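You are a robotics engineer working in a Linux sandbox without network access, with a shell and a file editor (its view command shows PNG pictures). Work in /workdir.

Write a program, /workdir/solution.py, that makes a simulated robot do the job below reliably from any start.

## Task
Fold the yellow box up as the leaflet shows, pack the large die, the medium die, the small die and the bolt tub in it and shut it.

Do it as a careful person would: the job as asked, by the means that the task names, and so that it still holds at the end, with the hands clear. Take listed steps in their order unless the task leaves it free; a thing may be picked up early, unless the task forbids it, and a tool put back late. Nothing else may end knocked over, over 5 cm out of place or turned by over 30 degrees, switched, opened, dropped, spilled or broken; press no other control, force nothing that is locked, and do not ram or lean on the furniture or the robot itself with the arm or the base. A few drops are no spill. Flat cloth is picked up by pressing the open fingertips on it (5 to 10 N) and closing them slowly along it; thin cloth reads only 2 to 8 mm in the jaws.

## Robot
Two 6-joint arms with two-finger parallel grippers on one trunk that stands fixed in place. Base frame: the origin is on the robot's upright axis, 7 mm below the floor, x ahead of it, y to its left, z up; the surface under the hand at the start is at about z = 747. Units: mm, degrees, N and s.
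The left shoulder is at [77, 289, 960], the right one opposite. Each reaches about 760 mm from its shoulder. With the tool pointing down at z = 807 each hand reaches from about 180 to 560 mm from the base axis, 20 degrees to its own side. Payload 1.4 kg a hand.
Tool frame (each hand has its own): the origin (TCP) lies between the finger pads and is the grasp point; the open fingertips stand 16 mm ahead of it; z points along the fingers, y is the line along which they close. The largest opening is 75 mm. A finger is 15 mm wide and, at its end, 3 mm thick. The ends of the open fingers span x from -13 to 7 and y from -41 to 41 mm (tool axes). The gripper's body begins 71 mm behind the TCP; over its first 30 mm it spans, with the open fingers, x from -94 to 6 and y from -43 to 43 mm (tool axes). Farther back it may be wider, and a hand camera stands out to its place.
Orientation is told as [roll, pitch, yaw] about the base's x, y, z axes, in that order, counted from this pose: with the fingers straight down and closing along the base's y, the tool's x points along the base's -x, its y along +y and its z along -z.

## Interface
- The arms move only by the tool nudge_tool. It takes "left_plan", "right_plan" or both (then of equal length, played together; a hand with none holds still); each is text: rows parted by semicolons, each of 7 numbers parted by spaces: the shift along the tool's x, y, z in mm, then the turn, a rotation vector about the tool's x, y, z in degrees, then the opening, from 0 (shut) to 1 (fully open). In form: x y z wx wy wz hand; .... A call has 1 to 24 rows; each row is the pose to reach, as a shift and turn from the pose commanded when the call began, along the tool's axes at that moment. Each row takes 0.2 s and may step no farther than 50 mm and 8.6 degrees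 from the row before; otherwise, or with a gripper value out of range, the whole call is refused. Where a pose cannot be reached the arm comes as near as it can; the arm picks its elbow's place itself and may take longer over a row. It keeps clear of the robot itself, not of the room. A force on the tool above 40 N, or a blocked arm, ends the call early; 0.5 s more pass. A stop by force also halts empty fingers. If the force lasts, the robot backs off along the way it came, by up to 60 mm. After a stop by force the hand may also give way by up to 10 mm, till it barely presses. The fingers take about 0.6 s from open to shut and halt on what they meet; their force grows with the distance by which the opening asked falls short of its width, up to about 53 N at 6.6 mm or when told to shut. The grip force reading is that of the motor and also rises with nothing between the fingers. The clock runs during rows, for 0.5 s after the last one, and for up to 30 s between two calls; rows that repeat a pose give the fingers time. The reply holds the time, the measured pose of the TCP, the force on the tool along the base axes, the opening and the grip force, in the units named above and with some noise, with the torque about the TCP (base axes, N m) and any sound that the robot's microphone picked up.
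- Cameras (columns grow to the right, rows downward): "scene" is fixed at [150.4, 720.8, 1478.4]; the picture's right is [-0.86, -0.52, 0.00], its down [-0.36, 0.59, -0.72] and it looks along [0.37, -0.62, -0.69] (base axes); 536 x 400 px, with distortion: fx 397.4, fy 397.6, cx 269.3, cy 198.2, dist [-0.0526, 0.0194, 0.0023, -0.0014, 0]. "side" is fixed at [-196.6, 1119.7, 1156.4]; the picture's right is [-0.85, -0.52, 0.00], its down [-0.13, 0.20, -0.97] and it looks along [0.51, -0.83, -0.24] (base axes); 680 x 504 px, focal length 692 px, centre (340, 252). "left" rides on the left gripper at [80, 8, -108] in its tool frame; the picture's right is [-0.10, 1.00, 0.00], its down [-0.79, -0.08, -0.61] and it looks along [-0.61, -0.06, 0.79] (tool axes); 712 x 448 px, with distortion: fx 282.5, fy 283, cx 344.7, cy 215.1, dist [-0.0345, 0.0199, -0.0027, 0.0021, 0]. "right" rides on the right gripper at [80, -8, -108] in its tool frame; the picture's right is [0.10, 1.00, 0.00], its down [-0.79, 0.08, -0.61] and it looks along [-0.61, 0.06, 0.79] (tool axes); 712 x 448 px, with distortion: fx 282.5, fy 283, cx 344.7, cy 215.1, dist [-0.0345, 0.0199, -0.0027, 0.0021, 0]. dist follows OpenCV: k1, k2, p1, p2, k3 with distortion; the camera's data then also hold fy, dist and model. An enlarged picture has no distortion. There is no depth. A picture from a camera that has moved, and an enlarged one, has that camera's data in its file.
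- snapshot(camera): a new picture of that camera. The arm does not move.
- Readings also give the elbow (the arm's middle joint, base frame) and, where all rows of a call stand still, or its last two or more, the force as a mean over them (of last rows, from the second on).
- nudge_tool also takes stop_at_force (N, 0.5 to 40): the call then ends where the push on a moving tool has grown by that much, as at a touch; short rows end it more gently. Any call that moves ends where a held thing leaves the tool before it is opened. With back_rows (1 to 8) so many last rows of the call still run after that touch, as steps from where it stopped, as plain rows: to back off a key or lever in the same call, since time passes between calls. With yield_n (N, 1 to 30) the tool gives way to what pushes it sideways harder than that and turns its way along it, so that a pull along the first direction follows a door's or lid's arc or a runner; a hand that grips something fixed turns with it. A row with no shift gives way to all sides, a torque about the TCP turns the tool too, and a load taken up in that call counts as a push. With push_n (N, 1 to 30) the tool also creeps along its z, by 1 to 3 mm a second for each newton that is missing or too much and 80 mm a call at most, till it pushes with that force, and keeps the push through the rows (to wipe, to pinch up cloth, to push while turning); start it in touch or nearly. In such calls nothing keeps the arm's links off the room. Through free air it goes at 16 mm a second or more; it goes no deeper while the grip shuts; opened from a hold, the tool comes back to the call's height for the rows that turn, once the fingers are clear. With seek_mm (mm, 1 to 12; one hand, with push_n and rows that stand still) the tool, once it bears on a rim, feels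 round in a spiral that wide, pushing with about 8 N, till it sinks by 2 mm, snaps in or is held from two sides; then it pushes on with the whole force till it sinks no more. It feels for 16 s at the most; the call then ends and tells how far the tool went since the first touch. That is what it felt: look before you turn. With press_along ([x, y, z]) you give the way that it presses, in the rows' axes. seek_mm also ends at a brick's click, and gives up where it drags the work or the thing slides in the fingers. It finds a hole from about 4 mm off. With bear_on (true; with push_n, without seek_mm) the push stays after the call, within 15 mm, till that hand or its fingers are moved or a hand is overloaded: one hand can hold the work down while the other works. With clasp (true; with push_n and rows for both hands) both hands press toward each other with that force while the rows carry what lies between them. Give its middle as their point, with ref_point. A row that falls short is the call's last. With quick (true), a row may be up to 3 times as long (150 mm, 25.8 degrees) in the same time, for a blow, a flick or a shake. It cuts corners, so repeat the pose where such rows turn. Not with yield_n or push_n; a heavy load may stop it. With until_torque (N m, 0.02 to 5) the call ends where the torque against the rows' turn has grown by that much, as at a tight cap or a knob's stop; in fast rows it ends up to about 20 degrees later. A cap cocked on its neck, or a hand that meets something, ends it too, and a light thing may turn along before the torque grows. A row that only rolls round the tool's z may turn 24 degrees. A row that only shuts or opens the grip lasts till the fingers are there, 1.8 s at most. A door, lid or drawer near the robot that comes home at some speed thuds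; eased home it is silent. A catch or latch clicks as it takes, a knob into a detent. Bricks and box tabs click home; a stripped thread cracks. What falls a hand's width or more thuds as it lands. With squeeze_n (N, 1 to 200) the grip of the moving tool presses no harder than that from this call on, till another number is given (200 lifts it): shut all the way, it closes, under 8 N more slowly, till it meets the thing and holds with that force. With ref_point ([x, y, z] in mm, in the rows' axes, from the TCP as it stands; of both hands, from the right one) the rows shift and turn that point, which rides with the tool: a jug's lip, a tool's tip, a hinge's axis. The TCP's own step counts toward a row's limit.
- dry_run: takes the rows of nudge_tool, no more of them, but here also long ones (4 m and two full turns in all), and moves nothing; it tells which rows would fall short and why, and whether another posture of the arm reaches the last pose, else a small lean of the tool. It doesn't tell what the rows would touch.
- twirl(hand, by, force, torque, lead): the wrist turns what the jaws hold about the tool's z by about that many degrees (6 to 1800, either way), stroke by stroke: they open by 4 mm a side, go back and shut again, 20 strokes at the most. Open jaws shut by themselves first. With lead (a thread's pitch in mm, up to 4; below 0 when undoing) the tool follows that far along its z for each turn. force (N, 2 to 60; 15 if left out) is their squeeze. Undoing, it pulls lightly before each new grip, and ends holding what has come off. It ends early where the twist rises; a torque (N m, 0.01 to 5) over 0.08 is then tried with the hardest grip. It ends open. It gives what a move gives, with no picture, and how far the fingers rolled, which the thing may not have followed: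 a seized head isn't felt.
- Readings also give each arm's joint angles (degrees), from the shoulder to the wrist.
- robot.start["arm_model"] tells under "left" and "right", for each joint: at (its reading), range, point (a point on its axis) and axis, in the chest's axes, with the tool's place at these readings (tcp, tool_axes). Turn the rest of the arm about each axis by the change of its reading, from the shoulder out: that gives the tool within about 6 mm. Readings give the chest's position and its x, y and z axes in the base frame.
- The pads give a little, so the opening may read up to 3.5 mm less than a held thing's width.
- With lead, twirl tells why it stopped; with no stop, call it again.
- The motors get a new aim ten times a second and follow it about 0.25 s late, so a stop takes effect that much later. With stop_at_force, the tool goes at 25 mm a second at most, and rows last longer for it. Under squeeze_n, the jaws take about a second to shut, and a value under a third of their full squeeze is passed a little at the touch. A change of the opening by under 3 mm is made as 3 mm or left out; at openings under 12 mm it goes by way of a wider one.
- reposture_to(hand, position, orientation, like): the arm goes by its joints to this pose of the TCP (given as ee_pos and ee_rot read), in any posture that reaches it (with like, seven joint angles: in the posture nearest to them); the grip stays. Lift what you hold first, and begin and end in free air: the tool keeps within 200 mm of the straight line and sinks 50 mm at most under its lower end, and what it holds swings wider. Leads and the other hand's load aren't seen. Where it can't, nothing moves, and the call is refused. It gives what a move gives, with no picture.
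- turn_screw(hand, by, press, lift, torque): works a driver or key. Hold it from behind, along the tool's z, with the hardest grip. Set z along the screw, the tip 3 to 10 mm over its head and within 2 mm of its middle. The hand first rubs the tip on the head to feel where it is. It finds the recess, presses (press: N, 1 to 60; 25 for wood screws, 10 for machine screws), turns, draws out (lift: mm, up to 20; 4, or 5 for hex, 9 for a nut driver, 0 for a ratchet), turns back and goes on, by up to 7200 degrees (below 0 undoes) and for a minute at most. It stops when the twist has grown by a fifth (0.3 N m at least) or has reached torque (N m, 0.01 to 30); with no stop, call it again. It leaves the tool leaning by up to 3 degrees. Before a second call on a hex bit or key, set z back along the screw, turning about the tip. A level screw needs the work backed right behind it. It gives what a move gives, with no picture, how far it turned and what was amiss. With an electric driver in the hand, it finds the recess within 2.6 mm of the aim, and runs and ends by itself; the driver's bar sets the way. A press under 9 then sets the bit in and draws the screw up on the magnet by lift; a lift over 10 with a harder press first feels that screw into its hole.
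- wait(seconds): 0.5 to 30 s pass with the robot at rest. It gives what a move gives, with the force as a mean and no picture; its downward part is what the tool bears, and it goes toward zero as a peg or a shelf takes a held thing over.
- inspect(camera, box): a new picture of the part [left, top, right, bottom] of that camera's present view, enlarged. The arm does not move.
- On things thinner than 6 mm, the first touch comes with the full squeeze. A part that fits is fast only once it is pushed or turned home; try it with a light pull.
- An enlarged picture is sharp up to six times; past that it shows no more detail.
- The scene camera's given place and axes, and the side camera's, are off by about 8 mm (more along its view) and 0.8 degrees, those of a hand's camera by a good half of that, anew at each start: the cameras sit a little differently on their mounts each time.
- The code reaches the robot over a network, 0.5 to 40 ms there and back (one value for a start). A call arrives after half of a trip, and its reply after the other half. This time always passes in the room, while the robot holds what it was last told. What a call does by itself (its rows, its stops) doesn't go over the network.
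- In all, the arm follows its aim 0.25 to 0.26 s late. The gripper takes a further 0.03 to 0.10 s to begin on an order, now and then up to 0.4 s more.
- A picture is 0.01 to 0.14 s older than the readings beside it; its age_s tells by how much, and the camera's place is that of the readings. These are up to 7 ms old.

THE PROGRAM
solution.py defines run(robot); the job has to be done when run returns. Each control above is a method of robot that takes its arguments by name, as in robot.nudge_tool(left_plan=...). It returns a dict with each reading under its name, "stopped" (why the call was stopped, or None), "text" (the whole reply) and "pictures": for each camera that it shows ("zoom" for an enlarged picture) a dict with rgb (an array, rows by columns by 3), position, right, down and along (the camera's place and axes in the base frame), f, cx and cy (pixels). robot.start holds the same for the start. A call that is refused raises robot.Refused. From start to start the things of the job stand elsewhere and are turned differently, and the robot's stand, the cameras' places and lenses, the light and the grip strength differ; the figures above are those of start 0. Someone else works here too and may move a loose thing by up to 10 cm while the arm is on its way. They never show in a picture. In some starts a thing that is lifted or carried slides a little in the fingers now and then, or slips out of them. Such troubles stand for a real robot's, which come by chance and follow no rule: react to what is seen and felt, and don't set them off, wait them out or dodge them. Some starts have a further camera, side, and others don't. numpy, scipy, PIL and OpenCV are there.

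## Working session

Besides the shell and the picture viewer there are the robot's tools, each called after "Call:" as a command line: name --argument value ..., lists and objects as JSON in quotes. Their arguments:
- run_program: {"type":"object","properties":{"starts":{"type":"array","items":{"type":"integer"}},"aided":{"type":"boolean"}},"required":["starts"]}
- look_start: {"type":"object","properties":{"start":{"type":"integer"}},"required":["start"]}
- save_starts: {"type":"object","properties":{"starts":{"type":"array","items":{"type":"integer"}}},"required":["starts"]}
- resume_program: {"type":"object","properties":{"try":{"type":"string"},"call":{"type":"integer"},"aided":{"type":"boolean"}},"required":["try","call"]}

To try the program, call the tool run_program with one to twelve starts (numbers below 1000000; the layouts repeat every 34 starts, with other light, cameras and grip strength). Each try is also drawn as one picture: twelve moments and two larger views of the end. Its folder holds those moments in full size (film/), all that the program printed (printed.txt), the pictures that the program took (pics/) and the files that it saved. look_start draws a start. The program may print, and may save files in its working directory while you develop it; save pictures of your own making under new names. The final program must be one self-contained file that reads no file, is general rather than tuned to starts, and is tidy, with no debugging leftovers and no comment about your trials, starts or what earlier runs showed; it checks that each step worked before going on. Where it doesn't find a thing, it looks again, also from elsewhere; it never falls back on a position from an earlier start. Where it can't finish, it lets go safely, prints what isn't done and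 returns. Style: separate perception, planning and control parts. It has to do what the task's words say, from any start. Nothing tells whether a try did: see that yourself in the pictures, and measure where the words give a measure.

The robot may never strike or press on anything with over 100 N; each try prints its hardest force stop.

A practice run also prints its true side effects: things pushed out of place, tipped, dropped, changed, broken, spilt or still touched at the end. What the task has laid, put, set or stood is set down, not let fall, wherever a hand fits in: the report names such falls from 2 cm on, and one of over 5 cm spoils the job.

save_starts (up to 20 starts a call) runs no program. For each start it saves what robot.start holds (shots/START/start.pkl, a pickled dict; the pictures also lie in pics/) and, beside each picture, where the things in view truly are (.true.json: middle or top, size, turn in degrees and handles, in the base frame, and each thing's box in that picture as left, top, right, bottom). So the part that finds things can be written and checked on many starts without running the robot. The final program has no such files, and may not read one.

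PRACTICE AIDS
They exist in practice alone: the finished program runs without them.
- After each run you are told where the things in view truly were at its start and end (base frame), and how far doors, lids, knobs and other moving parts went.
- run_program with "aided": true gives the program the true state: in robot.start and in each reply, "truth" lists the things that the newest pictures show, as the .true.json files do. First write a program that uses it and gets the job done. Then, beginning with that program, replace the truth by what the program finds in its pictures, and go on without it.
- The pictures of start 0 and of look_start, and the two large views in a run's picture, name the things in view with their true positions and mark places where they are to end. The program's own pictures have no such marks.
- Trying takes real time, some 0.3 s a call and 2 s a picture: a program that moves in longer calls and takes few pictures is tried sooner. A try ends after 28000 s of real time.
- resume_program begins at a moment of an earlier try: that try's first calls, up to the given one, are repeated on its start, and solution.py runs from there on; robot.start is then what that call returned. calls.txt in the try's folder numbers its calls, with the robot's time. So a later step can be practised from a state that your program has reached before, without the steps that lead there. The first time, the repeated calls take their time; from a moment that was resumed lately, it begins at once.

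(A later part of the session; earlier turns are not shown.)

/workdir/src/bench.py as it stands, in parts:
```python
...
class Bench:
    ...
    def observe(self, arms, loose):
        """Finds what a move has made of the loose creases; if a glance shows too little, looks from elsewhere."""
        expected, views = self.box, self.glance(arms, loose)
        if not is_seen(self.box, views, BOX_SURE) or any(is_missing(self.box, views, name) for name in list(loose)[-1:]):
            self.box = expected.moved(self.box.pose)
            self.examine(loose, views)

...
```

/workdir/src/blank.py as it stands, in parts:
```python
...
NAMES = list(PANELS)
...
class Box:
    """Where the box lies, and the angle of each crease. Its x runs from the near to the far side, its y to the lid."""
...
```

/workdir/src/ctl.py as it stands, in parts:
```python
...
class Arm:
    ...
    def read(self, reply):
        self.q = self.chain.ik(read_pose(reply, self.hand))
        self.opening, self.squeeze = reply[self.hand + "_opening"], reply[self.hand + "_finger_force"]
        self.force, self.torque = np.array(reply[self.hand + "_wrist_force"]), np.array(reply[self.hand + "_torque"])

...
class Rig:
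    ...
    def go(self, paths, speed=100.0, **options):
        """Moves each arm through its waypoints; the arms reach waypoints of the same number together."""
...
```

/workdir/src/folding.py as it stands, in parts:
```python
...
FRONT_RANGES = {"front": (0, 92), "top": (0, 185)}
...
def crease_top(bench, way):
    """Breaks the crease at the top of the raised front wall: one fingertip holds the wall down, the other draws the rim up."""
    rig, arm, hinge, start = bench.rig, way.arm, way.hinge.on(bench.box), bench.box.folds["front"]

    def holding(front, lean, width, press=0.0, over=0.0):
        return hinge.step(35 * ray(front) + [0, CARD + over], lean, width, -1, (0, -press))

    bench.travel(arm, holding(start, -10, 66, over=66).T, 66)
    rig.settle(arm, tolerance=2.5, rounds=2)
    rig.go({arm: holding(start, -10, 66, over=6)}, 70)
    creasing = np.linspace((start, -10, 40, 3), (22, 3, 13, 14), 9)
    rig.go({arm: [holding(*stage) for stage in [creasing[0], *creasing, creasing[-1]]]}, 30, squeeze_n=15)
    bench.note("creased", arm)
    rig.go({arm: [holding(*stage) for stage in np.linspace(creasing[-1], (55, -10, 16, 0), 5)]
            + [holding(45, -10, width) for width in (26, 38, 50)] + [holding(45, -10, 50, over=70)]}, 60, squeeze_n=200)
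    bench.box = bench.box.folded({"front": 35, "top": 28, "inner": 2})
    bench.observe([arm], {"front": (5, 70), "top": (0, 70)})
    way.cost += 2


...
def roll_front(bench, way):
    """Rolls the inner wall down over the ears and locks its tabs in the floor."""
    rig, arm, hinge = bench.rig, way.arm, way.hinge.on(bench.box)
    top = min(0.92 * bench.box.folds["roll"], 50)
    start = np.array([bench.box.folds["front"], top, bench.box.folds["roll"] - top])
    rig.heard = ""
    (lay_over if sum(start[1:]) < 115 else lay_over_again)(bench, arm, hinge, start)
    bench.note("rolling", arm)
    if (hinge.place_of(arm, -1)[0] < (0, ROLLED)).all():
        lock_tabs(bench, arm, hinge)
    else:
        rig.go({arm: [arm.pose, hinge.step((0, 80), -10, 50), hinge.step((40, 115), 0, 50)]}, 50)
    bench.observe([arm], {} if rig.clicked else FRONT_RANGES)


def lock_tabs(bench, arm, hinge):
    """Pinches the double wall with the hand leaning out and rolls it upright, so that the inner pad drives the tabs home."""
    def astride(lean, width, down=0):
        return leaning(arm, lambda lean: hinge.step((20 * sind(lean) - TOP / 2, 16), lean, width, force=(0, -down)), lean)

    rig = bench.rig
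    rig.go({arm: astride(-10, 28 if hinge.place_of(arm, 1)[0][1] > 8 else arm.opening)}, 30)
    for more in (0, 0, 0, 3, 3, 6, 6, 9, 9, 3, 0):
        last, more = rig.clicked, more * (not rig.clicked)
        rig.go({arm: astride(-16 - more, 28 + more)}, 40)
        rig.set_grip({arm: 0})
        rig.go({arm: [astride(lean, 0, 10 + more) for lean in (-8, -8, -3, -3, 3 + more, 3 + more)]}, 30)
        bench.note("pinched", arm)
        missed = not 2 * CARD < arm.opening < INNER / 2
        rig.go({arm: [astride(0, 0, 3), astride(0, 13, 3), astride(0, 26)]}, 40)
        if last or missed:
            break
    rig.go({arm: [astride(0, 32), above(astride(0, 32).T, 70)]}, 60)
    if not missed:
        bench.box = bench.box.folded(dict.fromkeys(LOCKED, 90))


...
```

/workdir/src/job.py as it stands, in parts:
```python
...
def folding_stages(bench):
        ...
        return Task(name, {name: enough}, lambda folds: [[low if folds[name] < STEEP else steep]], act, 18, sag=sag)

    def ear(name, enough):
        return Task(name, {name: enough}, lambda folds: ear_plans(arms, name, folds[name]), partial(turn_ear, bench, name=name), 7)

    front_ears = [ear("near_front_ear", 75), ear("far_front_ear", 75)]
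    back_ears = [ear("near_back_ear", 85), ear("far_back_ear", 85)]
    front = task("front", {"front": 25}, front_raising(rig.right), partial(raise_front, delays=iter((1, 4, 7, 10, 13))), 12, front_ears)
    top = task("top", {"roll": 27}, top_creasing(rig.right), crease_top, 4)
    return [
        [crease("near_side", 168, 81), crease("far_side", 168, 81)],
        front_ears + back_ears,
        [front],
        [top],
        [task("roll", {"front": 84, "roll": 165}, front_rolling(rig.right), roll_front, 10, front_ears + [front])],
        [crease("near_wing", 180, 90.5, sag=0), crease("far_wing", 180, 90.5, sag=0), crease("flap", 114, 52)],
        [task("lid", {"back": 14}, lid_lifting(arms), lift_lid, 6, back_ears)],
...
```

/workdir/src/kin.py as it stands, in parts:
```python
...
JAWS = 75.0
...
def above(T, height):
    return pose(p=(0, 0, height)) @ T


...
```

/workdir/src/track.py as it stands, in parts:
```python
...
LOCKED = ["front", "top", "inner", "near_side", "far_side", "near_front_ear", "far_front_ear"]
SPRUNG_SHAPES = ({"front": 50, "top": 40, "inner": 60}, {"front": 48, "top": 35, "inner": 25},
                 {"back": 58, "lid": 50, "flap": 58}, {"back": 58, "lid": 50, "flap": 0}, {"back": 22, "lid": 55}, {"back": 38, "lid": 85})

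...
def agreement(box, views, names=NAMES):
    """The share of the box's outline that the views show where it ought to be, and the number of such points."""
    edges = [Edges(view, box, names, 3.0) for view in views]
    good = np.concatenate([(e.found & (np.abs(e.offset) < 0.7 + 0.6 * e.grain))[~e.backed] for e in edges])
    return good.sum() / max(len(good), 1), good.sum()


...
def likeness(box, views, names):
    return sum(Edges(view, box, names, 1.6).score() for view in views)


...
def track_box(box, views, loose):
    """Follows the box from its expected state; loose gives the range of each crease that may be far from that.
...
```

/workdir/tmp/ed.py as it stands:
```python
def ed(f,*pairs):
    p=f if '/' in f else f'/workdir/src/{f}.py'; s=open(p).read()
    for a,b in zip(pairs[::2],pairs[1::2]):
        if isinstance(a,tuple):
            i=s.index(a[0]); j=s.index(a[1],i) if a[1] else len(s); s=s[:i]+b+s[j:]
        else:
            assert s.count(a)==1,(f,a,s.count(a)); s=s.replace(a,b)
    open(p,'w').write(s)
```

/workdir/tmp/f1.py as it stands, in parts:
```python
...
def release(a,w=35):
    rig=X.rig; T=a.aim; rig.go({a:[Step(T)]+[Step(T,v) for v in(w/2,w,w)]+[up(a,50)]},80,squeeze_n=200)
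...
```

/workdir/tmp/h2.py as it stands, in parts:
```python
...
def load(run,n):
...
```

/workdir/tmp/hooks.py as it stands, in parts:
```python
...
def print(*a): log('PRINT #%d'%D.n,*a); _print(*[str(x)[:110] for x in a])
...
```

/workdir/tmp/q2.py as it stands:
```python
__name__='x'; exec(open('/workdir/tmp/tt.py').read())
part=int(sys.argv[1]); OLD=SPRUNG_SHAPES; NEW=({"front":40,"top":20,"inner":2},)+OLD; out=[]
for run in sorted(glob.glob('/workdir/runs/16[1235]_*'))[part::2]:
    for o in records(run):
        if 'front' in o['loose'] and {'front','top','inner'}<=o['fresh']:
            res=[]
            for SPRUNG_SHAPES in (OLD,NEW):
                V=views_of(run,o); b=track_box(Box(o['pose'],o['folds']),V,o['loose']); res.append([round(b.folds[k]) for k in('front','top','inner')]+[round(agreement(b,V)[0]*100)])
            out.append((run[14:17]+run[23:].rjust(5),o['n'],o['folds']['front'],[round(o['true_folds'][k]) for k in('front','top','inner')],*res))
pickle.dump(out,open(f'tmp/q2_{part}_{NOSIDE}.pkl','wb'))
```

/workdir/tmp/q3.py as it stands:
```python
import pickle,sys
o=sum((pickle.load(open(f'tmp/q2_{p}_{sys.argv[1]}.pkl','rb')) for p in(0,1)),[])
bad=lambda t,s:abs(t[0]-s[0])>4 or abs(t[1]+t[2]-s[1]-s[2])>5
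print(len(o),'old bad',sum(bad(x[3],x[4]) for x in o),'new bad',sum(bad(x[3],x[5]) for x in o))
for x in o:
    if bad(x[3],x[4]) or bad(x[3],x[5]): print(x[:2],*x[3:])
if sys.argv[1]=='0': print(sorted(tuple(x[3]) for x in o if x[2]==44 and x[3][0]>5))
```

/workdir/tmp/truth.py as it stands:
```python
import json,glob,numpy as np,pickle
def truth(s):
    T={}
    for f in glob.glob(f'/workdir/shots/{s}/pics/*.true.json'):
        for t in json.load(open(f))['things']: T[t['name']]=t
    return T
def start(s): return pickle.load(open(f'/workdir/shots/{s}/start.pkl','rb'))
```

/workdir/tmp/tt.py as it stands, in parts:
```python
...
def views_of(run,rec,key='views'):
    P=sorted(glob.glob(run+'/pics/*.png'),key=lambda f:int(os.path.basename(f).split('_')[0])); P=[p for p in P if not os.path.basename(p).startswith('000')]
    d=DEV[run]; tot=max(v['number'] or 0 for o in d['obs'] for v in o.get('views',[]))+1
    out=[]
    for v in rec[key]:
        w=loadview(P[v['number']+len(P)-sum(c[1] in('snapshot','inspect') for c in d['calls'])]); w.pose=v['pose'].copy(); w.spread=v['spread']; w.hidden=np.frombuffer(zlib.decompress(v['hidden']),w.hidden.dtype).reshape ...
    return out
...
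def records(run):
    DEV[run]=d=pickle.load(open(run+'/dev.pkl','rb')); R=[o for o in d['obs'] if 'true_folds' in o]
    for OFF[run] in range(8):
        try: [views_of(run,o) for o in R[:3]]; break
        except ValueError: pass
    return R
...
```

```bash
cd /workdir; cat > tmp/e.py <<'EOF'
exec(open('tmp/ed.py').read())
ed('track','''SPRUNG_SHAPES = ({"front": 50, "top": 40, "inner": 60}, {"front": 48, "top": 35, "inner": 25},
''','''SPRUNG_SHAPES = ({"front": 45, "top": 3, "inner": 1}, {"front": 37, "top": 23, "inner": 1},
                 {"front": 50, "top": 40, "inner": 60}, {"front": 48, "top": 35, "inner": 25},
''')
ed('job','{"roll": 27}','{"roll": 32}')
ed('folding',
'''    rig.go({arm: [astride(0, 32), above(astride(0, 32).T, 70)]}, 60)
''','''    release = [astride(0, width) for width in ([32] if rig.clicked else [45, 60, JAWS, JAWS])]
    rig.go({arm: release + [above(release[-1].T, 70)]}, 60)
''',
'''    bench.observe([arm], {} if rig.clicked else FRONT_RANGES)
''','''    bench.observe([arm], {} if rig.clicked else FRONT_RANGES)
    way.cost += 2
''',
'{"front": 35, "top": 28, "inner": 2}','{"front": 25, "top": 36, "inner": 3}')
EOF
python tmp/e.py; head -8 tmp/lib.py | cut -c1-160
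sed -i 's/OLD=SPRUNG_SHAPES; NEW=.*+OLD;/NEW=SPRUNG_SHAPES;/; s/for SPRUNG_SHAPES in (OLD,NEW):/for F in [dict(o["folds"],front=25,top=36,inner=3) if o["folds"]["front"]==35 else o["folds"]]:/; s/Box(o\[.pose.\],o\[.folds.\])/Box(o["pose"],F)/; s/\*res))/*res,*res))/' tmp/q2.py; sed -i '$d' tmp/q3.py
export OMP_NUM_THREADS=1 OPENBLAS_NUM_THREADS=1; python tmp/q2.py 0 & python tmp/q2.py 1; wait; python tmp/q3.py 0
python -c "
import pickle
o=sum((pickle.load(open(f'tmp/q2_{p}_0.pkl','rb')) for p in(0,1)),[]); print(sorted(x[4][1]+x[4][2] for x in o if x[2]==35))"
```

```text
import json,pickle,glob,os,sys,time
from PIL import Image
for _f in open('/workdir/src/ORDER').read().split():
    exec(compile(open(f'/workdir/src/{_f}.py').read(),f'/workdir/src/{_f}.py','exec'))
sys.path.insert(0,'/workdir/tmp')
from truth import truth,start
from mont import mont
np.set_printoptions(precision=1,suppress=True,linewidth=200)
112 old bad 5 new bad 5
('161  655', 381) [24, 38, 4] [29, 0, 40, 94] [29, 0, 40, 94]
('163  695', 323) [45, 1, 1] [43, 1, 7, 97] [43, 1, 7, 97]
('161  670', 393) [0, 5, -2] [4, -3, 0, 97] [4, -3, 0, 97]
('163  699', 385) [33, 39, 1] [39, 14, 13, 68] [39, 14, 13, 68]
('165 1034', 573) [24, 37, 4] [23, 15, 33, 91] [23, 15, 33, 91]
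[36, 36, 36, 38, 38, 38, 38, 38, 39, 39, 39, 39, 40, 40, 40, 40, 40, 40, 40, 41, 41, 41, 41, 42, 42, 42, 43, 43, 43, 44, 45, 48]
```

```bash
cd /workdir; cat > tmp/e.py <<'EOF'
exec(open('tmp/ed.py').read())
ed('track','{"front": 37, "top": 23, "inner": 1},','{"front": 39, "top": 20, "inner": 1}, {"front": 29, "top": 36, "inner": 2},')
EOF
python tmp/e.py; export OMP_NUM_THREADS=1 OPENBLAS_NUM_THREADS=1; python tmp/q2.py 0 & python tmp/q2.py 1; wait; python tmp/q3.py 0
```

```text
112 old bad 5 new bad 5
('161  655', 381) [24, 38, 4] [29, 0, 40, 94] [29, 0, 40, 94]
('163  695', 323) [45, 1, 1] [43, 1, 7, 97] [43, 1, 7, 97]
('161  670', 393) [0, 5, -2] [4, -3, 0, 97] [4, -3, 0, 97]
('163  699', 385) [33, 39, 1] [39, 14, 13, 68] [39, 14, 13, 68]
('165 1034', 573) [24, 37, 4] [23, 15, 33, 91] [23, 15, 33, 91]
```

```bash
cd /workdir; cat > tmp/q4.py <<'EOF'
__name__='x'; exec(open('/workdir/tmp/tt.py').read())
run='/workdir/runs/163_start699'; o=[o for o in records(run) if o['n']==385][0]; sf=search_folds
def search_folds(b,V,l):
    r=sf(b,V,l); print([round(r.folds[k]) for k in('front','top','inner')],'%.2f %.0f'%(agreement(r,V)[0],likeness(r,V,NAMES)),end=' | '); return r
V=views_of(run,o); track_box(Box(o['pose'],o['folds']),V,o['loose']); print()
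V=views_of(run,o); search_folds(Box(o['true_pose'],o['true_folds']),V,{})
EOF
python tmp/q4.py; grep "#385" runs/163_start699/dev.txt | cut -c1-120
```

```text
[33, 18, 25] 0.70 174 | [34, 16, 24] 0.69 175 | [39, 14, 13] 0.68 187 | [34, 29, 10] 0.69 177 | [33, 36, 3] 0.69 177 | [35, 36, 58] 0.69 114 | [32, 28, 20] 0.67 166 | 
[32, 40, 2] 0.73 195 |   see#385 (392,103,1) front=32 roll=46 agree 0.70/184 TRUE top=39 inner=1 SEEN top=27 inner=19
```

```bash
cd /workdir; python tmp/mk.py final; python tmp/un.py | cut -c1-40; cp solution.py tmp/final_166.py
```

```text
2698 lines
unused def run
['run']
long [] comments ['# ===================
```

Call:
run_program --starts '[759,760,761,762,763,764,765,766,767,768,769,770]'

```text
start 759: the program ran to its end; ended at 2170 s after 1086 calls; force stops 0; side effects: none; picture: runs/166_start759/film.png
truly, at the start (base frame, mm): yellow box middle [326.0, 104.0, 744.0], turned 50.0 degrees; large die middle [511.0, -81.0, 759.0], turned 87.0 degrees; yellow box inside top [325.0, 105.0, 746.0], turned 50.0 degrees; medium die middle [616.0, -60.0, 758.0], turned -134.0 degrees; small die middle [412.0, -118.0, 757.0], turned 33.0 degrees; bolt tub middle [475.0, -171.0, 758.0], turned -154.0 degrees; yellow box back wall middle [252.0, 165.0, 744.0], turned to -0.0 degrees (shut 90.0, open 0.0); yellow box left side middle [256.0, 19.0, 744.0], turned to 0.0 degrees (shut 90.0, open 0.0); yellow box front wall middle [400.0, 43.0, 744.0], turned to -0.0 degrees (shut 90.0, open 0.0); yellow box right side middle [396.0, 189.0, 744.0], turned to 0.0 degrees (shut 90.0, open 0.0); yellow box left back ear middle [182.0, 80.0, 744.0], turned to 0.0 degrees (shut 90.0, open 0.0); yellow box wall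 top middle [421.0, 26.0, 744.0], turned to -0.0 degrees (shut 90.0, open 0.0); yellow box left front ear middle [331.0, -43.0, 744.0], turned to -0.0 degrees (shut 90.0, open 0.0); yellow box right back ear middle [323.0, 250.0, 744.0], turned to 0.0 degrees (shut 90.0, open 0.0); yellow box right front ear middle [472.0, 127.0, 744.0], turned to -0.0 degrees (shut 90.0, open 0.0); yellow box inner wall middle [442.0, 9.0, 744.0], turned to 0.0 degrees (shut 90.0, open 0.0)
truly, at the end (base frame, mm): yellow box middle [394.0, 11.0, 744.0], turned 29.0 degrees; large die middle [410.0, 55.0, 762.0], turned 108.0 degrees; yellow box inside top [393.0, 12.0, 746.0], turned 29.0 degrees; medium die middle [346.0, 13.0, 761.0], turned -34.0 degrees; small die middle [436.0, 10.0, 760.0], turned -27.0 degrees; bolt tub middle [369.0, -28.0, 761.0], turned -29.0 degrees; caddy middle [5.0, 512.0, 756.0], turned -52.0 degrees; die box leaflet middle [543.0, 253.0, 875.0], turned -43.0 degrees; caddy leaflet middle [179.0, 764.0, 875.0], turned -52.0 degrees; yellow box back wall middle [359.0, 74.0, 768.0], turned to 87.6 degrees (shut 90.0, open 0.0); yellow box right back ear middle [413.0, 100.0, 768.0], turned to 90.0 degrees (shut 90.0, open 0.0); yellow box left front ear middle [378.0, -77.0, 768.0], turned to 89.6 degrees (shut 90.0, open 0.0); yellow box left back ear middle [309.0, 41.0, 768.0], turned to 89.9 degrees (shut 90.0, open 0.0); yellow box left side middle [319.0, -32.0, 768.0], turned to 89.7 degrees (shut 90.0, open 0.0); yellow box left lid wing middle [322.0, -25.0, 772.0], turned to 94.8 degrees (shut 90.0, open 0.0); yellow box wall top middle [428.0, -49.0, 792.0], turned to 92.0 degrees (shut 90.0, open 0.0)
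truly, parts that move: yellow box back wall turns from 90 (shut) to 0 (open) degrees: -0 at the start, -1.8 to 90.6 on the way, 87.6 at the end; yellow box left side turns from 90 (shut) to 0 (open) degrees: 0 at the start, 0 to 147.7 on the way, 89.7 at the end; yellow box front wall turns from 90 (shut) to 0 (open) degrees: -0 at the start, -6.9 to 91.8 on the way, 89.4 at the end; yellow box right side turns from 90 (shut) to 0 (open) degrees: 0 at the start, 0 to 147.4 on the way, 89.8 at the end; yellow box left back ear turns from 90 (shut) to 0 (open) degrees: 0 at the start, -25.4 to 166 on the way, 89.9 at the end; yellow box wall top turns from 90 (shut) to 0 (open) degrees: -0 at the start, -0.1 to 98.4 on the way, 92 at the end; yellow box left front ear turns from 90 (shut) to 0 (open) degrees: -0 at the start, -25.3 to 158.7 on the way, 89.6 at the end; yellow box right back ear turns from 90 (shut) to 0 (open) degrees: 0 at the start, -28.8 to 163.8 on the way, 90 at the end
The box is folded, packed and shut.

start 760: the program ran to its end; ended at 1792 s after 898 calls; force stops 0; side effects: none; picture: runs/166_start760/film.png
truly, at the start (base frame, mm): yellow box middle [395.0, 254.0, 741.0], turned -3.0 degrees; large die middle [540.0, -135.0, 756.0], turned 143.0 degrees; yellow box inside top [395.0, 255.0, 743.0], turned -3.0 degrees; medium die middle [334.0, 40.0, 755.0], turned 6.0 degrees; small die middle [411.0, -119.0, 754.0], turned -93.0 degrees; bolt tub middle [296.0, -226.0, 755.0], turned 148.0 degrees; yellow box left side middle [284.0, 260.0, 741.0], turned to -0.0 degrees (shut 90.0, open 0.0); yellow box left front ear middle [279.0, 162.0, 741.0], turned to -0.0 degrees (shut 90.0, open 0.0); yellow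 box front wall middle [390.0, 158.0, 741.0], turned to -0.0 degrees (shut 90.0, open 0.0); yellow box wall top middle [388.0, 131.0, 741.0], turned to 0.0 degrees (shut 90.0, open 0.0); yellow box left back ear middle [290.0, 355.0, 741.0], turned to 0.0 degrees (shut 90.0, open 0.0); yellow box inner wall middle [387.0, 104.0, 741.0], turned to 0.0 degrees (shut 90.0, open 0.0); yellow box back wall middle [400.0, 349.0, 741.0], turned to -0.0 degrees (shut 90.0, open 0.0); yellow box right side middle [505.0, 248.0, 741.0], turned to 0.0 degrees (shut 90.0, open 0.0); yellow box right front ear middle [500.0, 150.0, 741.0], turned to -0.0 degrees (shut 90.0, open 0.0); yellow box left lid wing middle [305.0, 448.0, 741.0], turned to 0.0 degrees (shut 90.0, open 0.0)
truly, at the end (base frame, mm): yellow box middle [469.0, -3.0, 741.0], turned -9.0 degrees; large die middle [439.0, 28.0, 759.0], turned 177.0 degrees; yellow box inside top [470.0, -1.0, 743.0], turned -9.0 degrees; medium die middle [499.0, -33.0, 758.0], turned 31.0 degrees; small die middle [428.0, -24.0, 757.0], turned -101.0 degrees; bolt tub middle [507.0, 17.0, 758.0], turned 128.0 degrees; caddy middle [361.0, 690.0, 753.0], turned -86.0 degrees; yellow box wall top middle [459.0, -71.0, 789.0], turned to 91.5 degrees (shut 90.0, open 0.0); yellow box front wall middle [459.0, -74.0, 765.0], turned to 89.4 degrees (shut 90.0, open 0.0); yellow box left front ear middle [403.0, -62.0, 765.0], turned to 89.6 degrees (shut 90.0, open 0.0); yellow box inner wall middle [460.0, -67.0, 765.0], turned to 87.7 degrees (shut 90.0, open 0.0); yellow box right front ear middle [516.0, -79.0, 765.0], turned to 89.6 degrees (shut 90.0, open 0.0); yellow box lid flap middle [461.0, -62.0, 764.0], turned to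 85.0 degrees (shut 90.0, open 0.0); yellow box left back ear middle [421.0, 74.0, 765.0], turned to 89.4 degrees (shut 90.0, open 0.0)
truly, parts that move: yellow box left side turns from 90 (shut) to 0 (open) degrees: -0 at the start, -0 to 144 on the way, 90 at the end; yellow box left front ear turns from 90 (shut) to 0 (open) degrees: -0 at the start, -15.3 to 159.4 on the way, 89.6 at the end; yellow box front wall turns from 90 (shut) to 0 (open) degrees: -0 at the start, -8.3 to 90.6 on the way, 89.4 at the end; yellow box wall top turns from 90 (shut) to 0 (open) degrees: 0 at the start, -0.1 to 98.4 on the way, 91.5 at the end; yellow box left back ear turns from 90 (shut) to 0 (open) degrees: 0 at the start, -15.3 to 164.3 on the way, 89.4 at the end; yellow box inner wall turns from 90 (shut) to 0 (open) degrees: 0 at the start, 0 to 107 on the way, 87.7 at the end; yellow box back wall turns from 90 (shut) to 0 (open) degrees: -0 at the start, -1.1 to 90.7 on the way, 87.6 at the end; yellow box right side turns from 90 (shut) to 0 (open) degrees: 0 at the start, 0 to 144.2 on the way, 89.7 at the end
The box is folded, packed and shut.

start 761: the program ran to its end; ended at 1633 s after 809 calls; force stops 0; side effects: none; picture: runs/166_start761/film.png
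truly, at the start (base frame, mm): yellow box middle [417.0, 155.0, 733.0], turned 13.0 degrees; large die middle [668.0, -132.0, 748.0], turned 3.0 degrees; yellow box inside top [417.0, 157.0, 734.0], turned 13.0 degrees; medium die middle [345.0, -42.0, 746.0], turned -28.0 degrees; small die middle [493.0, -58.0, 745.0], turned 35.0 degrees; bolt tub middle [525.0, -204.0, 747.0], turned 76.0 degrees; yellow box left side middle [310.0, 130.0, 733.0], turned to 0.0 degrees (shut 90.0, open 0.0); yellow box left back ear middle [288.0, 223.0, 733.0], turned to 0.0 degrees (shut 90.0, open 0.0); yellow box back wall middle [396.0, 249.0, 733.0], turned to -0.0 degrees (shut 90.0, open 0.0); yellow box front wall middle [439.0, 62.0, 733.0], turned to -0.0 degrees (shut 90.0, open 0.0); yellow box left front ear middle [331.0, 36.0, 733.0], turned to -0.0 degrees (shut 90.0, open 0.0); yellow box left lid wing middle [278.0, 317.0, 733.0], turned to 0.0 degrees (shut 90.0, open 0.0); yellow box lid middle [376.0, 337.0, 733.0], turned to -0.0 degrees (shut 90.0, open 0.0); yellow box wall top middle [445.0, 35.0, 733.0], turned to -0.0 degrees (shut 90.0, open 0.0); yellow box right side middle [525.0, 180.0, 733.0], turned to 0.0 degrees (shut 90.0, open 0.0); yellow box right back ear middle [504.0, 273.0, 733.0], turned to 0.0 degrees (shut 90.0, open 0.0)
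truly, at the end (base frame, mm): yellow box middle [354.0, 78.0, 733.0], turned 9.0 degrees; large die middle [384.0, 108.0, 751.0], turned 63.0 degrees; yellow box inside top [354.0, 79.0, 734.0], turned 9.0 degrees; medium die middle [312.0, 98.0, 749.0], turned 1.0 degrees; small die middle [393.0, 58.0, 748.0], turned 126.0 degrees; bolt tub middle [321.0, 50.0, 750.0], turned 77.0 degrees; yellow box right back ear middle [402.0, 155.0, 757.0], turned to 89.4 degrees (shut 90.0, open 0.0); yellow box back wall middle [342.0, 149.0, 757.0], turned to 88.0 degrees (shut 90.0, open 0.0); yellow box left back ear middle [284.0, 135.0, 757.0], turned to 90.3 degrees (shut 90.0, open 0.0); yellow box lid middle [353.0, 84.0, 778.0], turned to 94.8 degrees (shut 90.0, open 0.0); yellow box right lid wing middle [432.0, 95.0, 760.0], turned to 97.0 degrees (shut 90.0, open 0.0); yellow box right side middle [440.0, 92.0, 757.0], turned to 89.7 degrees (shut 90.0, open 0.0); caddy middle [483.0, 678.0, 744.0], turned -91.0 degrees; yellow box left lid wing middle [275.0, 69.0, 760.0], turned to 97.0 degrees (shut 90.0, open 0.0); yellow box left side middle [269.0, 64.0, 757.0], turned to 89.7 degrees (shut 90.0, open 0.0); yellow box wall top middle [365.0, 10.0, 781.0], turned to 91.5 degrees (shut 90.0, open 0.0)
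truly, parts that move: yellow box left side turns from 90 (shut) to 0 (open) degrees: 0 at the start, 0 to 142.2 on the way, 89.7 at the end; yellow box left back ear turns from 90 (shut) to 0 (open) degrees: 0 at the start, -14.5 to 164.6 on the way, 90.3 at the end; yellow box back wall turns from 90 (shut) to 0 (open) degrees: -0 at the start, -0.9 to 90.6 on the way, 88 at the end; yellow box front wall turns from 90 (shut) to 0 (open) degrees: -0 at the start, -2.1 to 90.5 on the way, 89.4 at the end; yellow box left front ear turns from 90 (shut) to 0 (open) degrees: -0 at the start, -14.5 to 159.4 on the way, 89.6 at the end; yellow box left lid wing turns from 90 (shut) to 0 (open) degrees: 0 at the start, 0 to 164.6 on the way, 97 at the end; yellow box lid turns from 90 (shut) to 0 (open) degrees: -0 at the start, -0.5 to 94.8 on the way, 94.8 at the end; yellow box wall top turns from 90 (shut) to 0 (open) degrees: -0 at the start, -0.2 to 98.1 on the way, 91.5 at the end
The box is folded, packed and shut.

start 762: the program ran to its end; ended at 2340 s after 1143 calls; force stops 1, the hardest at 40 N; side effects: none; picture: runs/166_start762/film.png
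truly, at the start (base frame, mm): yellow box middle [510.0, 215.0, 741.0], turned 10.0 degrees; large die middle [585.0, -47.0, 756.0], turned -90.0 degrees; yellow box inside top [509.0, 217.0, 742.0], turned 10.0 degrees; medium die middle [713.0, -37.0, 754.0], turned 5.0 degrees; small die middle [416.0, -11.0, 753.0], turned 124.0 degrees; bolt tub middle [679.0, -103.0, 755.0], turned -176.0 degrees; yellow box left side middle [400.0, 196.0, 741.0], turned to 0.0 degrees (shut 90.0, open 0.0); yellow box left back ear middle [384.0, 290.0, 741.0], turned to 0.0 degrees (shut 90.0, open 0.0); yellow box left front ear middle [417.0, 100.0, 741.0], turned to -0.0 degrees (shut 90.0, open 0.0); yellow box back wall middle [493.0, 309.0, 741.0], turned to -0.0 degrees (shut 90.0, open 0.0); yellow box left lid wing middle [379.0, 384.0, 741.0], turned to 0.0 degrees (shut 90.0, open 0.0); yellow box front wall middle [526.0, 121.0, 741.0], turned to -0.0 degrees (shut 90.0, open 0.0); yellow box wall top middle [530.0, 94.0, 741.0], turned to -0.0 degrees (shut 90.0, open 0.0); yellow box inner wall middle [535.0, 67.0, 741.0], turned to 0.0 degrees (shut 90.0, open 0.0); yellow box lid middle [478.0, 399.0, 741.0], turned to -0.0 degrees (shut 90.0, open 0.0); yellow box right side middle [619.0, 234.0, 741.0], turned to 0.0 degrees (shut 90.0, open 0.0)
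truly, at the end (base frame, mm): yellow box middle [425.0, -18.0, 741.0], turned 20.0 degrees; large die middle [449.0, 20.0, 759.0], turned -50.0 degrees; yellow box inside top [424.0, -17.0, 742.0], turned 20.0 degrees; medium die middle [384.0, -10.0, 757.0], turned 94.0 degrees; small die middle [465.0, -28.0, 756.0], turned 104.0 degrees; bolt tub middle [397.0, -52.0, 758.0], turned -88.0 degrees; yellow box left front ear middle [395.0, -103.0, 765.0], turned to 89.6 degrees (shut 90.0, open 0.0); yellow box left side middle [344.0, -49.0, 765.0], turned to 89.7 degrees (shut 90.0, open 0.0); yellow box wall top middle [449.0, -83.0, 789.0], turned to 91.2 degrees (shut 90.0, open 0.0); yellow box left lid wing middle [348.0, -42.0, 768.0], turned to 93.3 degrees (shut 90.0, open 0.0); yellow box front wall middle [450.0, -86.0, 765.0], turned to 89.4 degrees (shut 90.0, open 0.0); yellow box inner wall middle [448.0, -79.0, 765.0], turned to 88.0 degrees (shut 90.0, open 0.0); yellow box back wall middle [400.0, 50.0, 765.0], turned to 87.5 degrees (shut 90.0, open 0.0); yellow box left back ear middle [345.0, 25.0, 765.0], turned to 89.4 degrees (shut 90.0, open 0.0); yellow box lid flap middle [446.0, -75.0, 764.0], turned to 85.1 degrees (shut 90.0, open 0.0); yellow box right back ear middle [457.0, 67.0, 765.0], turned to 89.4 degrees (shut 90.0, open 0.0)
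truly, parts that move: yellow box left side turns from 90 (shut) to 0 (open) degrees: 0 at the start, 0 to 142.3 on the way, 89.7 at the end; yellow box left back ear turns from 90 (shut) to 0 (open) degrees: 0 at the start, -16.4 to 164.5 on the way, 89.4 at the end; yellow box left front ear turns from 90 (shut) to 0 (open) degrees: -0 at the start, -16.4 to 158.8 on the way, 89.6 at the end; yellow box back wall turns from 90 (shut) to 0 (open) degrees: -0 at the start, -0.7 to 90.7 on the way, 87.5 at the end; yellow box left lid wing turns from 90 (shut) to 0 (open) degrees: 0 at the start, 0 to 163.2 on the way, 93.3 at the end; yellow box front wall turns from 90 (shut) to 0 (open) degrees: -0 at the start, -8.4 to 90.5 on the way, 89.4 at the end; yellow box wall top turns from 90 (shut) to 0 (open) degrees: -0 at the start, -0.3 to 98.2 on the way, 91.2 at the end; yellow box inner wall turns from 90 (shut) to 0 (open) degrees: 0 at the start, 0 to 102.9 on the way, 88 at the end
Trying again: stopped in row 9 (left hand): the force on the tool passed its limit at 40 N (the readings are from after the stop); the commanded pose is now the measured one
The box is folded, packed and shut.

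start 763: the program ran to its end; ended at 1839 s after 943 calls; force stops 0; side effects: none; picture: runs/166_start763/film.png
truly, at the start (base frame, mm): yellow box middle [523.0, 274.0, 744.0], turned 31.0 degrees; large die middle [581.0, -31.0, 759.0], turned 170.0 degrees; yellow box inside top [522.0, 275.0, 746.0], turned 31.0 degrees; medium die middle [512.0, 8.0, 758.0], turned -153.0 degrees; small die middle [642.0, 41.0, 757.0], turned 154.0 degrees; bolt tub middle [646.0, -70.0, 758.0], turned 177.0 degrees; yellow box left side middle [429.0, 217.0, 744.0], turned to 0.0 degrees (shut 90.0, open 0.0); yellow box left back ear middle [379.0, 298.0, 744.0], turned to 0.0 degrees (shut 90.0, open 0.0); yellow box left front ear middle [479.0, 133.0, 744.0], turned to -0.0 degrees (shut 90.0, open 0.0); yellow box left lid wing middle [339.0, 384.0, 744.0], turned to 0.0 degrees (shut 90.0, open 0.0); yellow box back wall middle [474.0, 356.0, 744.0], turned to -0.0 degrees (shut 90.0, open 0.0); yellow box front wall middle [573.0, 192.0, 744.0], turned to -0.0 degrees (shut 90.0, open 0.0); yellow box wall top middle [587.0, 169.0, 744.0], turned to -0.0 degrees (shut 90.0, open 0.0); yellow box inner wall middle [601.0, 146.0, 744.0], turned to -0.0 degrees (shut 90.0, open 0.0); yellow box lid middle [427.0, 433.0, 744.0], turned to -0.0 degrees (shut 90.0, open 0.0); yellow box right side middle [618.0, 331.0, 744.0], turned to 0.0 degrees (shut 90.0, open 0.0)
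truly, at the end (base frame, mm): yellow box middle [425.0, 33.0, 744.0], turned -1.0 degrees; large die middle [463.0, 60.0, 762.0], turned -170.0 degrees; yellow box inside top [425.0, 35.0, 746.0], turned -1.0 degrees; medium die middle [386.0, 61.0, 761.0], turned -165.0 degrees; small die middle [456.0, 19.0, 760.0], turned 101.0 degrees; bolt tub middle [385.0, 8.0, 761.0], turned -114.0 degrees; yellow box back wall middle [426.0, 106.0, 768.0], turned to 87.6 degrees (shut 90.0, open 0.0); yellow box left back ear middle [366.0, 102.0, 768.0], turned to 90.9 degrees (shut 90.0, open 0.0); yellow box right back ear middle [485.0, 101.0, 768.0], turned to 90.8 degrees (shut 90.0, open 0.0); yellow box lid middle [425.0, 40.0, 790.0], turned to 94.3 degrees (shut 90.0, open 0.0); yellow box left lid wing middle [345.0, 39.0, 772.0], turned to 95.2 degrees (shut 90.0, open 0.0); yellow box left side middle [339.0, 34.0, 768.0], turned to 89.7 degrees (shut 90.0, open 0.0); yellow box right lid wing middle [505.0, 37.0, 772.0], turned to 97.0 degrees (shut 90.0, open 0.0); yellow box right side middle [512.0, 33.0, 768.0], turned to 89.7 degrees (shut 90.0, open 0.0); yellow box left front ear middle [367.0, -34.0, 768.0], turned to 89.6 degrees (shut 90.0, open 0.0); yellow box wall top middle [425.0, -35.0, 792.0], turned to 90.5 degrees (shut 90.0, open 0.0)
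truly, parts that move: yellow box left side turns from 90 (shut) to 0 (open) degrees: 0 at the start, 0 to 144.7 on the way, 89.7 at the end; yellow box left back ear turns from 90 (shut) to 0 (open) degrees: 0 at the start, -20.3 to 164.8 on the way, 90.9 at the end; yellow box left front ear turns from 90 (shut) to 0 (open) degrees: -0 at the start, -20.1 to 159.9 on the way, 89.6 at the end; yellow box left lid wing turns from 90 (shut) to 0 (open) degrees: 0 at the start, 0 to 161.7 on the way, 95.2 at the end; yellow box back wall turns from 90 (shut) to 0 (open) degrees: -0 at the start, -1.4 to 90.7 on the way, 87.6 at the end; yellow box front wall turns from 90 (shut) to 0 (open) degrees: -0 at the start, -7.4 to 90.7 on the way, 89.4 at the end; yellow box wall top turns from 90 (shut) to 0 (open) degrees: -0 at the start, -0.2 to 97.7 on the way, 90.5 at the end; yellow box inner wall turns from 90 (shut) to 0 (open) degrees: -0 at the start, -0 to 105.9 on the way, 88.7 at the end
Trying again: something is in the left hand's way
The box is folded, packed and shut.

start 764: the program ran to its end; ended at 1940 s after 968 calls; force stops 1, the hardest at 40 N; side effects: none; picture: runs/166_start764/film.png
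truly, at the start (base frame, mm): yellow box middle [480.0, 136.0, 743.0], turned 22.0 degrees; large die middle [538.0, -173.0, 758.0], turned 32.0 degrees; yellow box inside top [479.0, 137.0, 745.0], turned 22.0 degrees; medium die middle [655.0, -109.0, 757.0], turned -105.0 degrees; small die middle [435.0, -94.0, 756.0], turned 44.0 degrees; bolt tub middle [553.0, -85.0, 757.0], turned -140.0 degrees; yellow box left side middle [377.0, 95.0, 743.0], turned to -0.0 degrees (shut 90.0, open 0.0); yellow box left back ear middle [342.0, 183.0, 743.0], turned to 0.0 degrees (shut 90.0, open 0.0); yellow box left front ear middle [413.0, 4.0, 743.0], turned to -0.0 degrees (shut 90.0, open 0.0); yellow box left lid wing middle [317.0, 275.0, 743.0], turned to 0.0 degrees (shut 90.0, open 0.0); yellow box back wall middle [445.0, 225.0, 743.0], turned to -0.0 degrees (shut 90.0, open 0.0); yellow box lid middle [411.0, 309.0, 743.0], turned to -0.0 degrees (shut 90.0, open 0.0); yellow box front wall middle [515.0, 47.0, 743.0], turned to -0.0 degrees (shut 90.0, open 0.0); yellow box wall top middle [526.0, 21.0, 743.0], turned to -0.0 degrees (shut 90.0, open 0.0); yellow box inner wall middle [536.0, -4.0, 743.0], turned to -0.0 degrees (shut 90.0, open 0.0); yellow box right side middle [583.0, 177.0, 743.0], turned to 0.0 degrees (shut 90.0, open 0.0)
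truly, at the end (base frame, mm): yellow box middle [419.0, 38.0, 743.0], turned -1.0 degrees; large die middle [381.0, 69.0, 761.0], turned -121.0 degrees; yellow box inside top [419.0, 40.0, 745.0], turned -1.0 degrees; medium die middle [462.0, 71.0, 760.0], turned -83.0 degrees; small die middle [456.0, 13.0, 759.0], turned 122.0 degrees; bolt tub middle [384.0, 11.0, 760.0], turned -51.0 degrees; caddy middle [504.0, 707.0, 755.0], turned -85.0 degrees; yellow box left front ear middle [361.0, -29.0, 767.0], turned to 89.6 degrees (shut 90.0, open 0.0); yellow box wall top middle [418.0, -30.0, 791.0], turned to 91.6 degrees (shut 90.0, open 0.0); yellow box front wall middle [418.0, -34.0, 767.0], turned to 89.4 degrees (shut 90.0, open 0.0); yellow box inner wall middle [418.0, -27.0, 767.0], turned to 87.6 degrees (shut 90.0, open 0.0); yellow box lid flap middle [418.0, -22.0, 768.0], turned to 85.7 degrees (shut 90.0, open 0.0)
truly, parts that move: yellow box left side turns from 90 (shut) to 0 (open) degrees: -0 at the start, -0 to 146.7 on the way, 89.9 at the end; yellow box left back ear turns from 90 (shut) to 0 (open) degrees: 0 at the start, -24 to 164.8 on the way, 90.1 at the end; yellow box left front ear turns from 90 (shut) to 0 (open) degrees: -0 at the start, -24 to 159.5 on the way, 89.6 at the end; yellow box left lid wing turns from 90 (shut) to 0 (open) degrees: 0 at the start, 0 to 163.1 on the way, 94.5 at the end; yellow box back wall turns from 90 (shut) to 0 (open) degrees: -0 at the start, -1.1 to 90.6 on the way, 87.5 at the end; yellow box lid turns from 90 (shut) to 0 (open) degrees: -0 at the start, -0.3 to 94.6 on the way, 94 at the end; yellow box front wall turns from 90 (shut) to 0 (open) degrees: -0 at the start, -5.8 to 90.6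 on the way, 89.4 at the end; yellow box wall top turns from 90 (shut) to 0 (open) degrees: -0 at the start, -0.6 to 97.8 on the way, 91.6 at the end
Trying again: stopped in row 21 (left hand): the force on the tool passed its limit at 40 N (the readings are from after the stop); the commanded pose is now the measured one
The box is folded, packed and shut.

start 765: the program ran to its end; ended at 1812 s after 905 calls; force stops 0; side effects: none; picture: runs/166_start765/film.png
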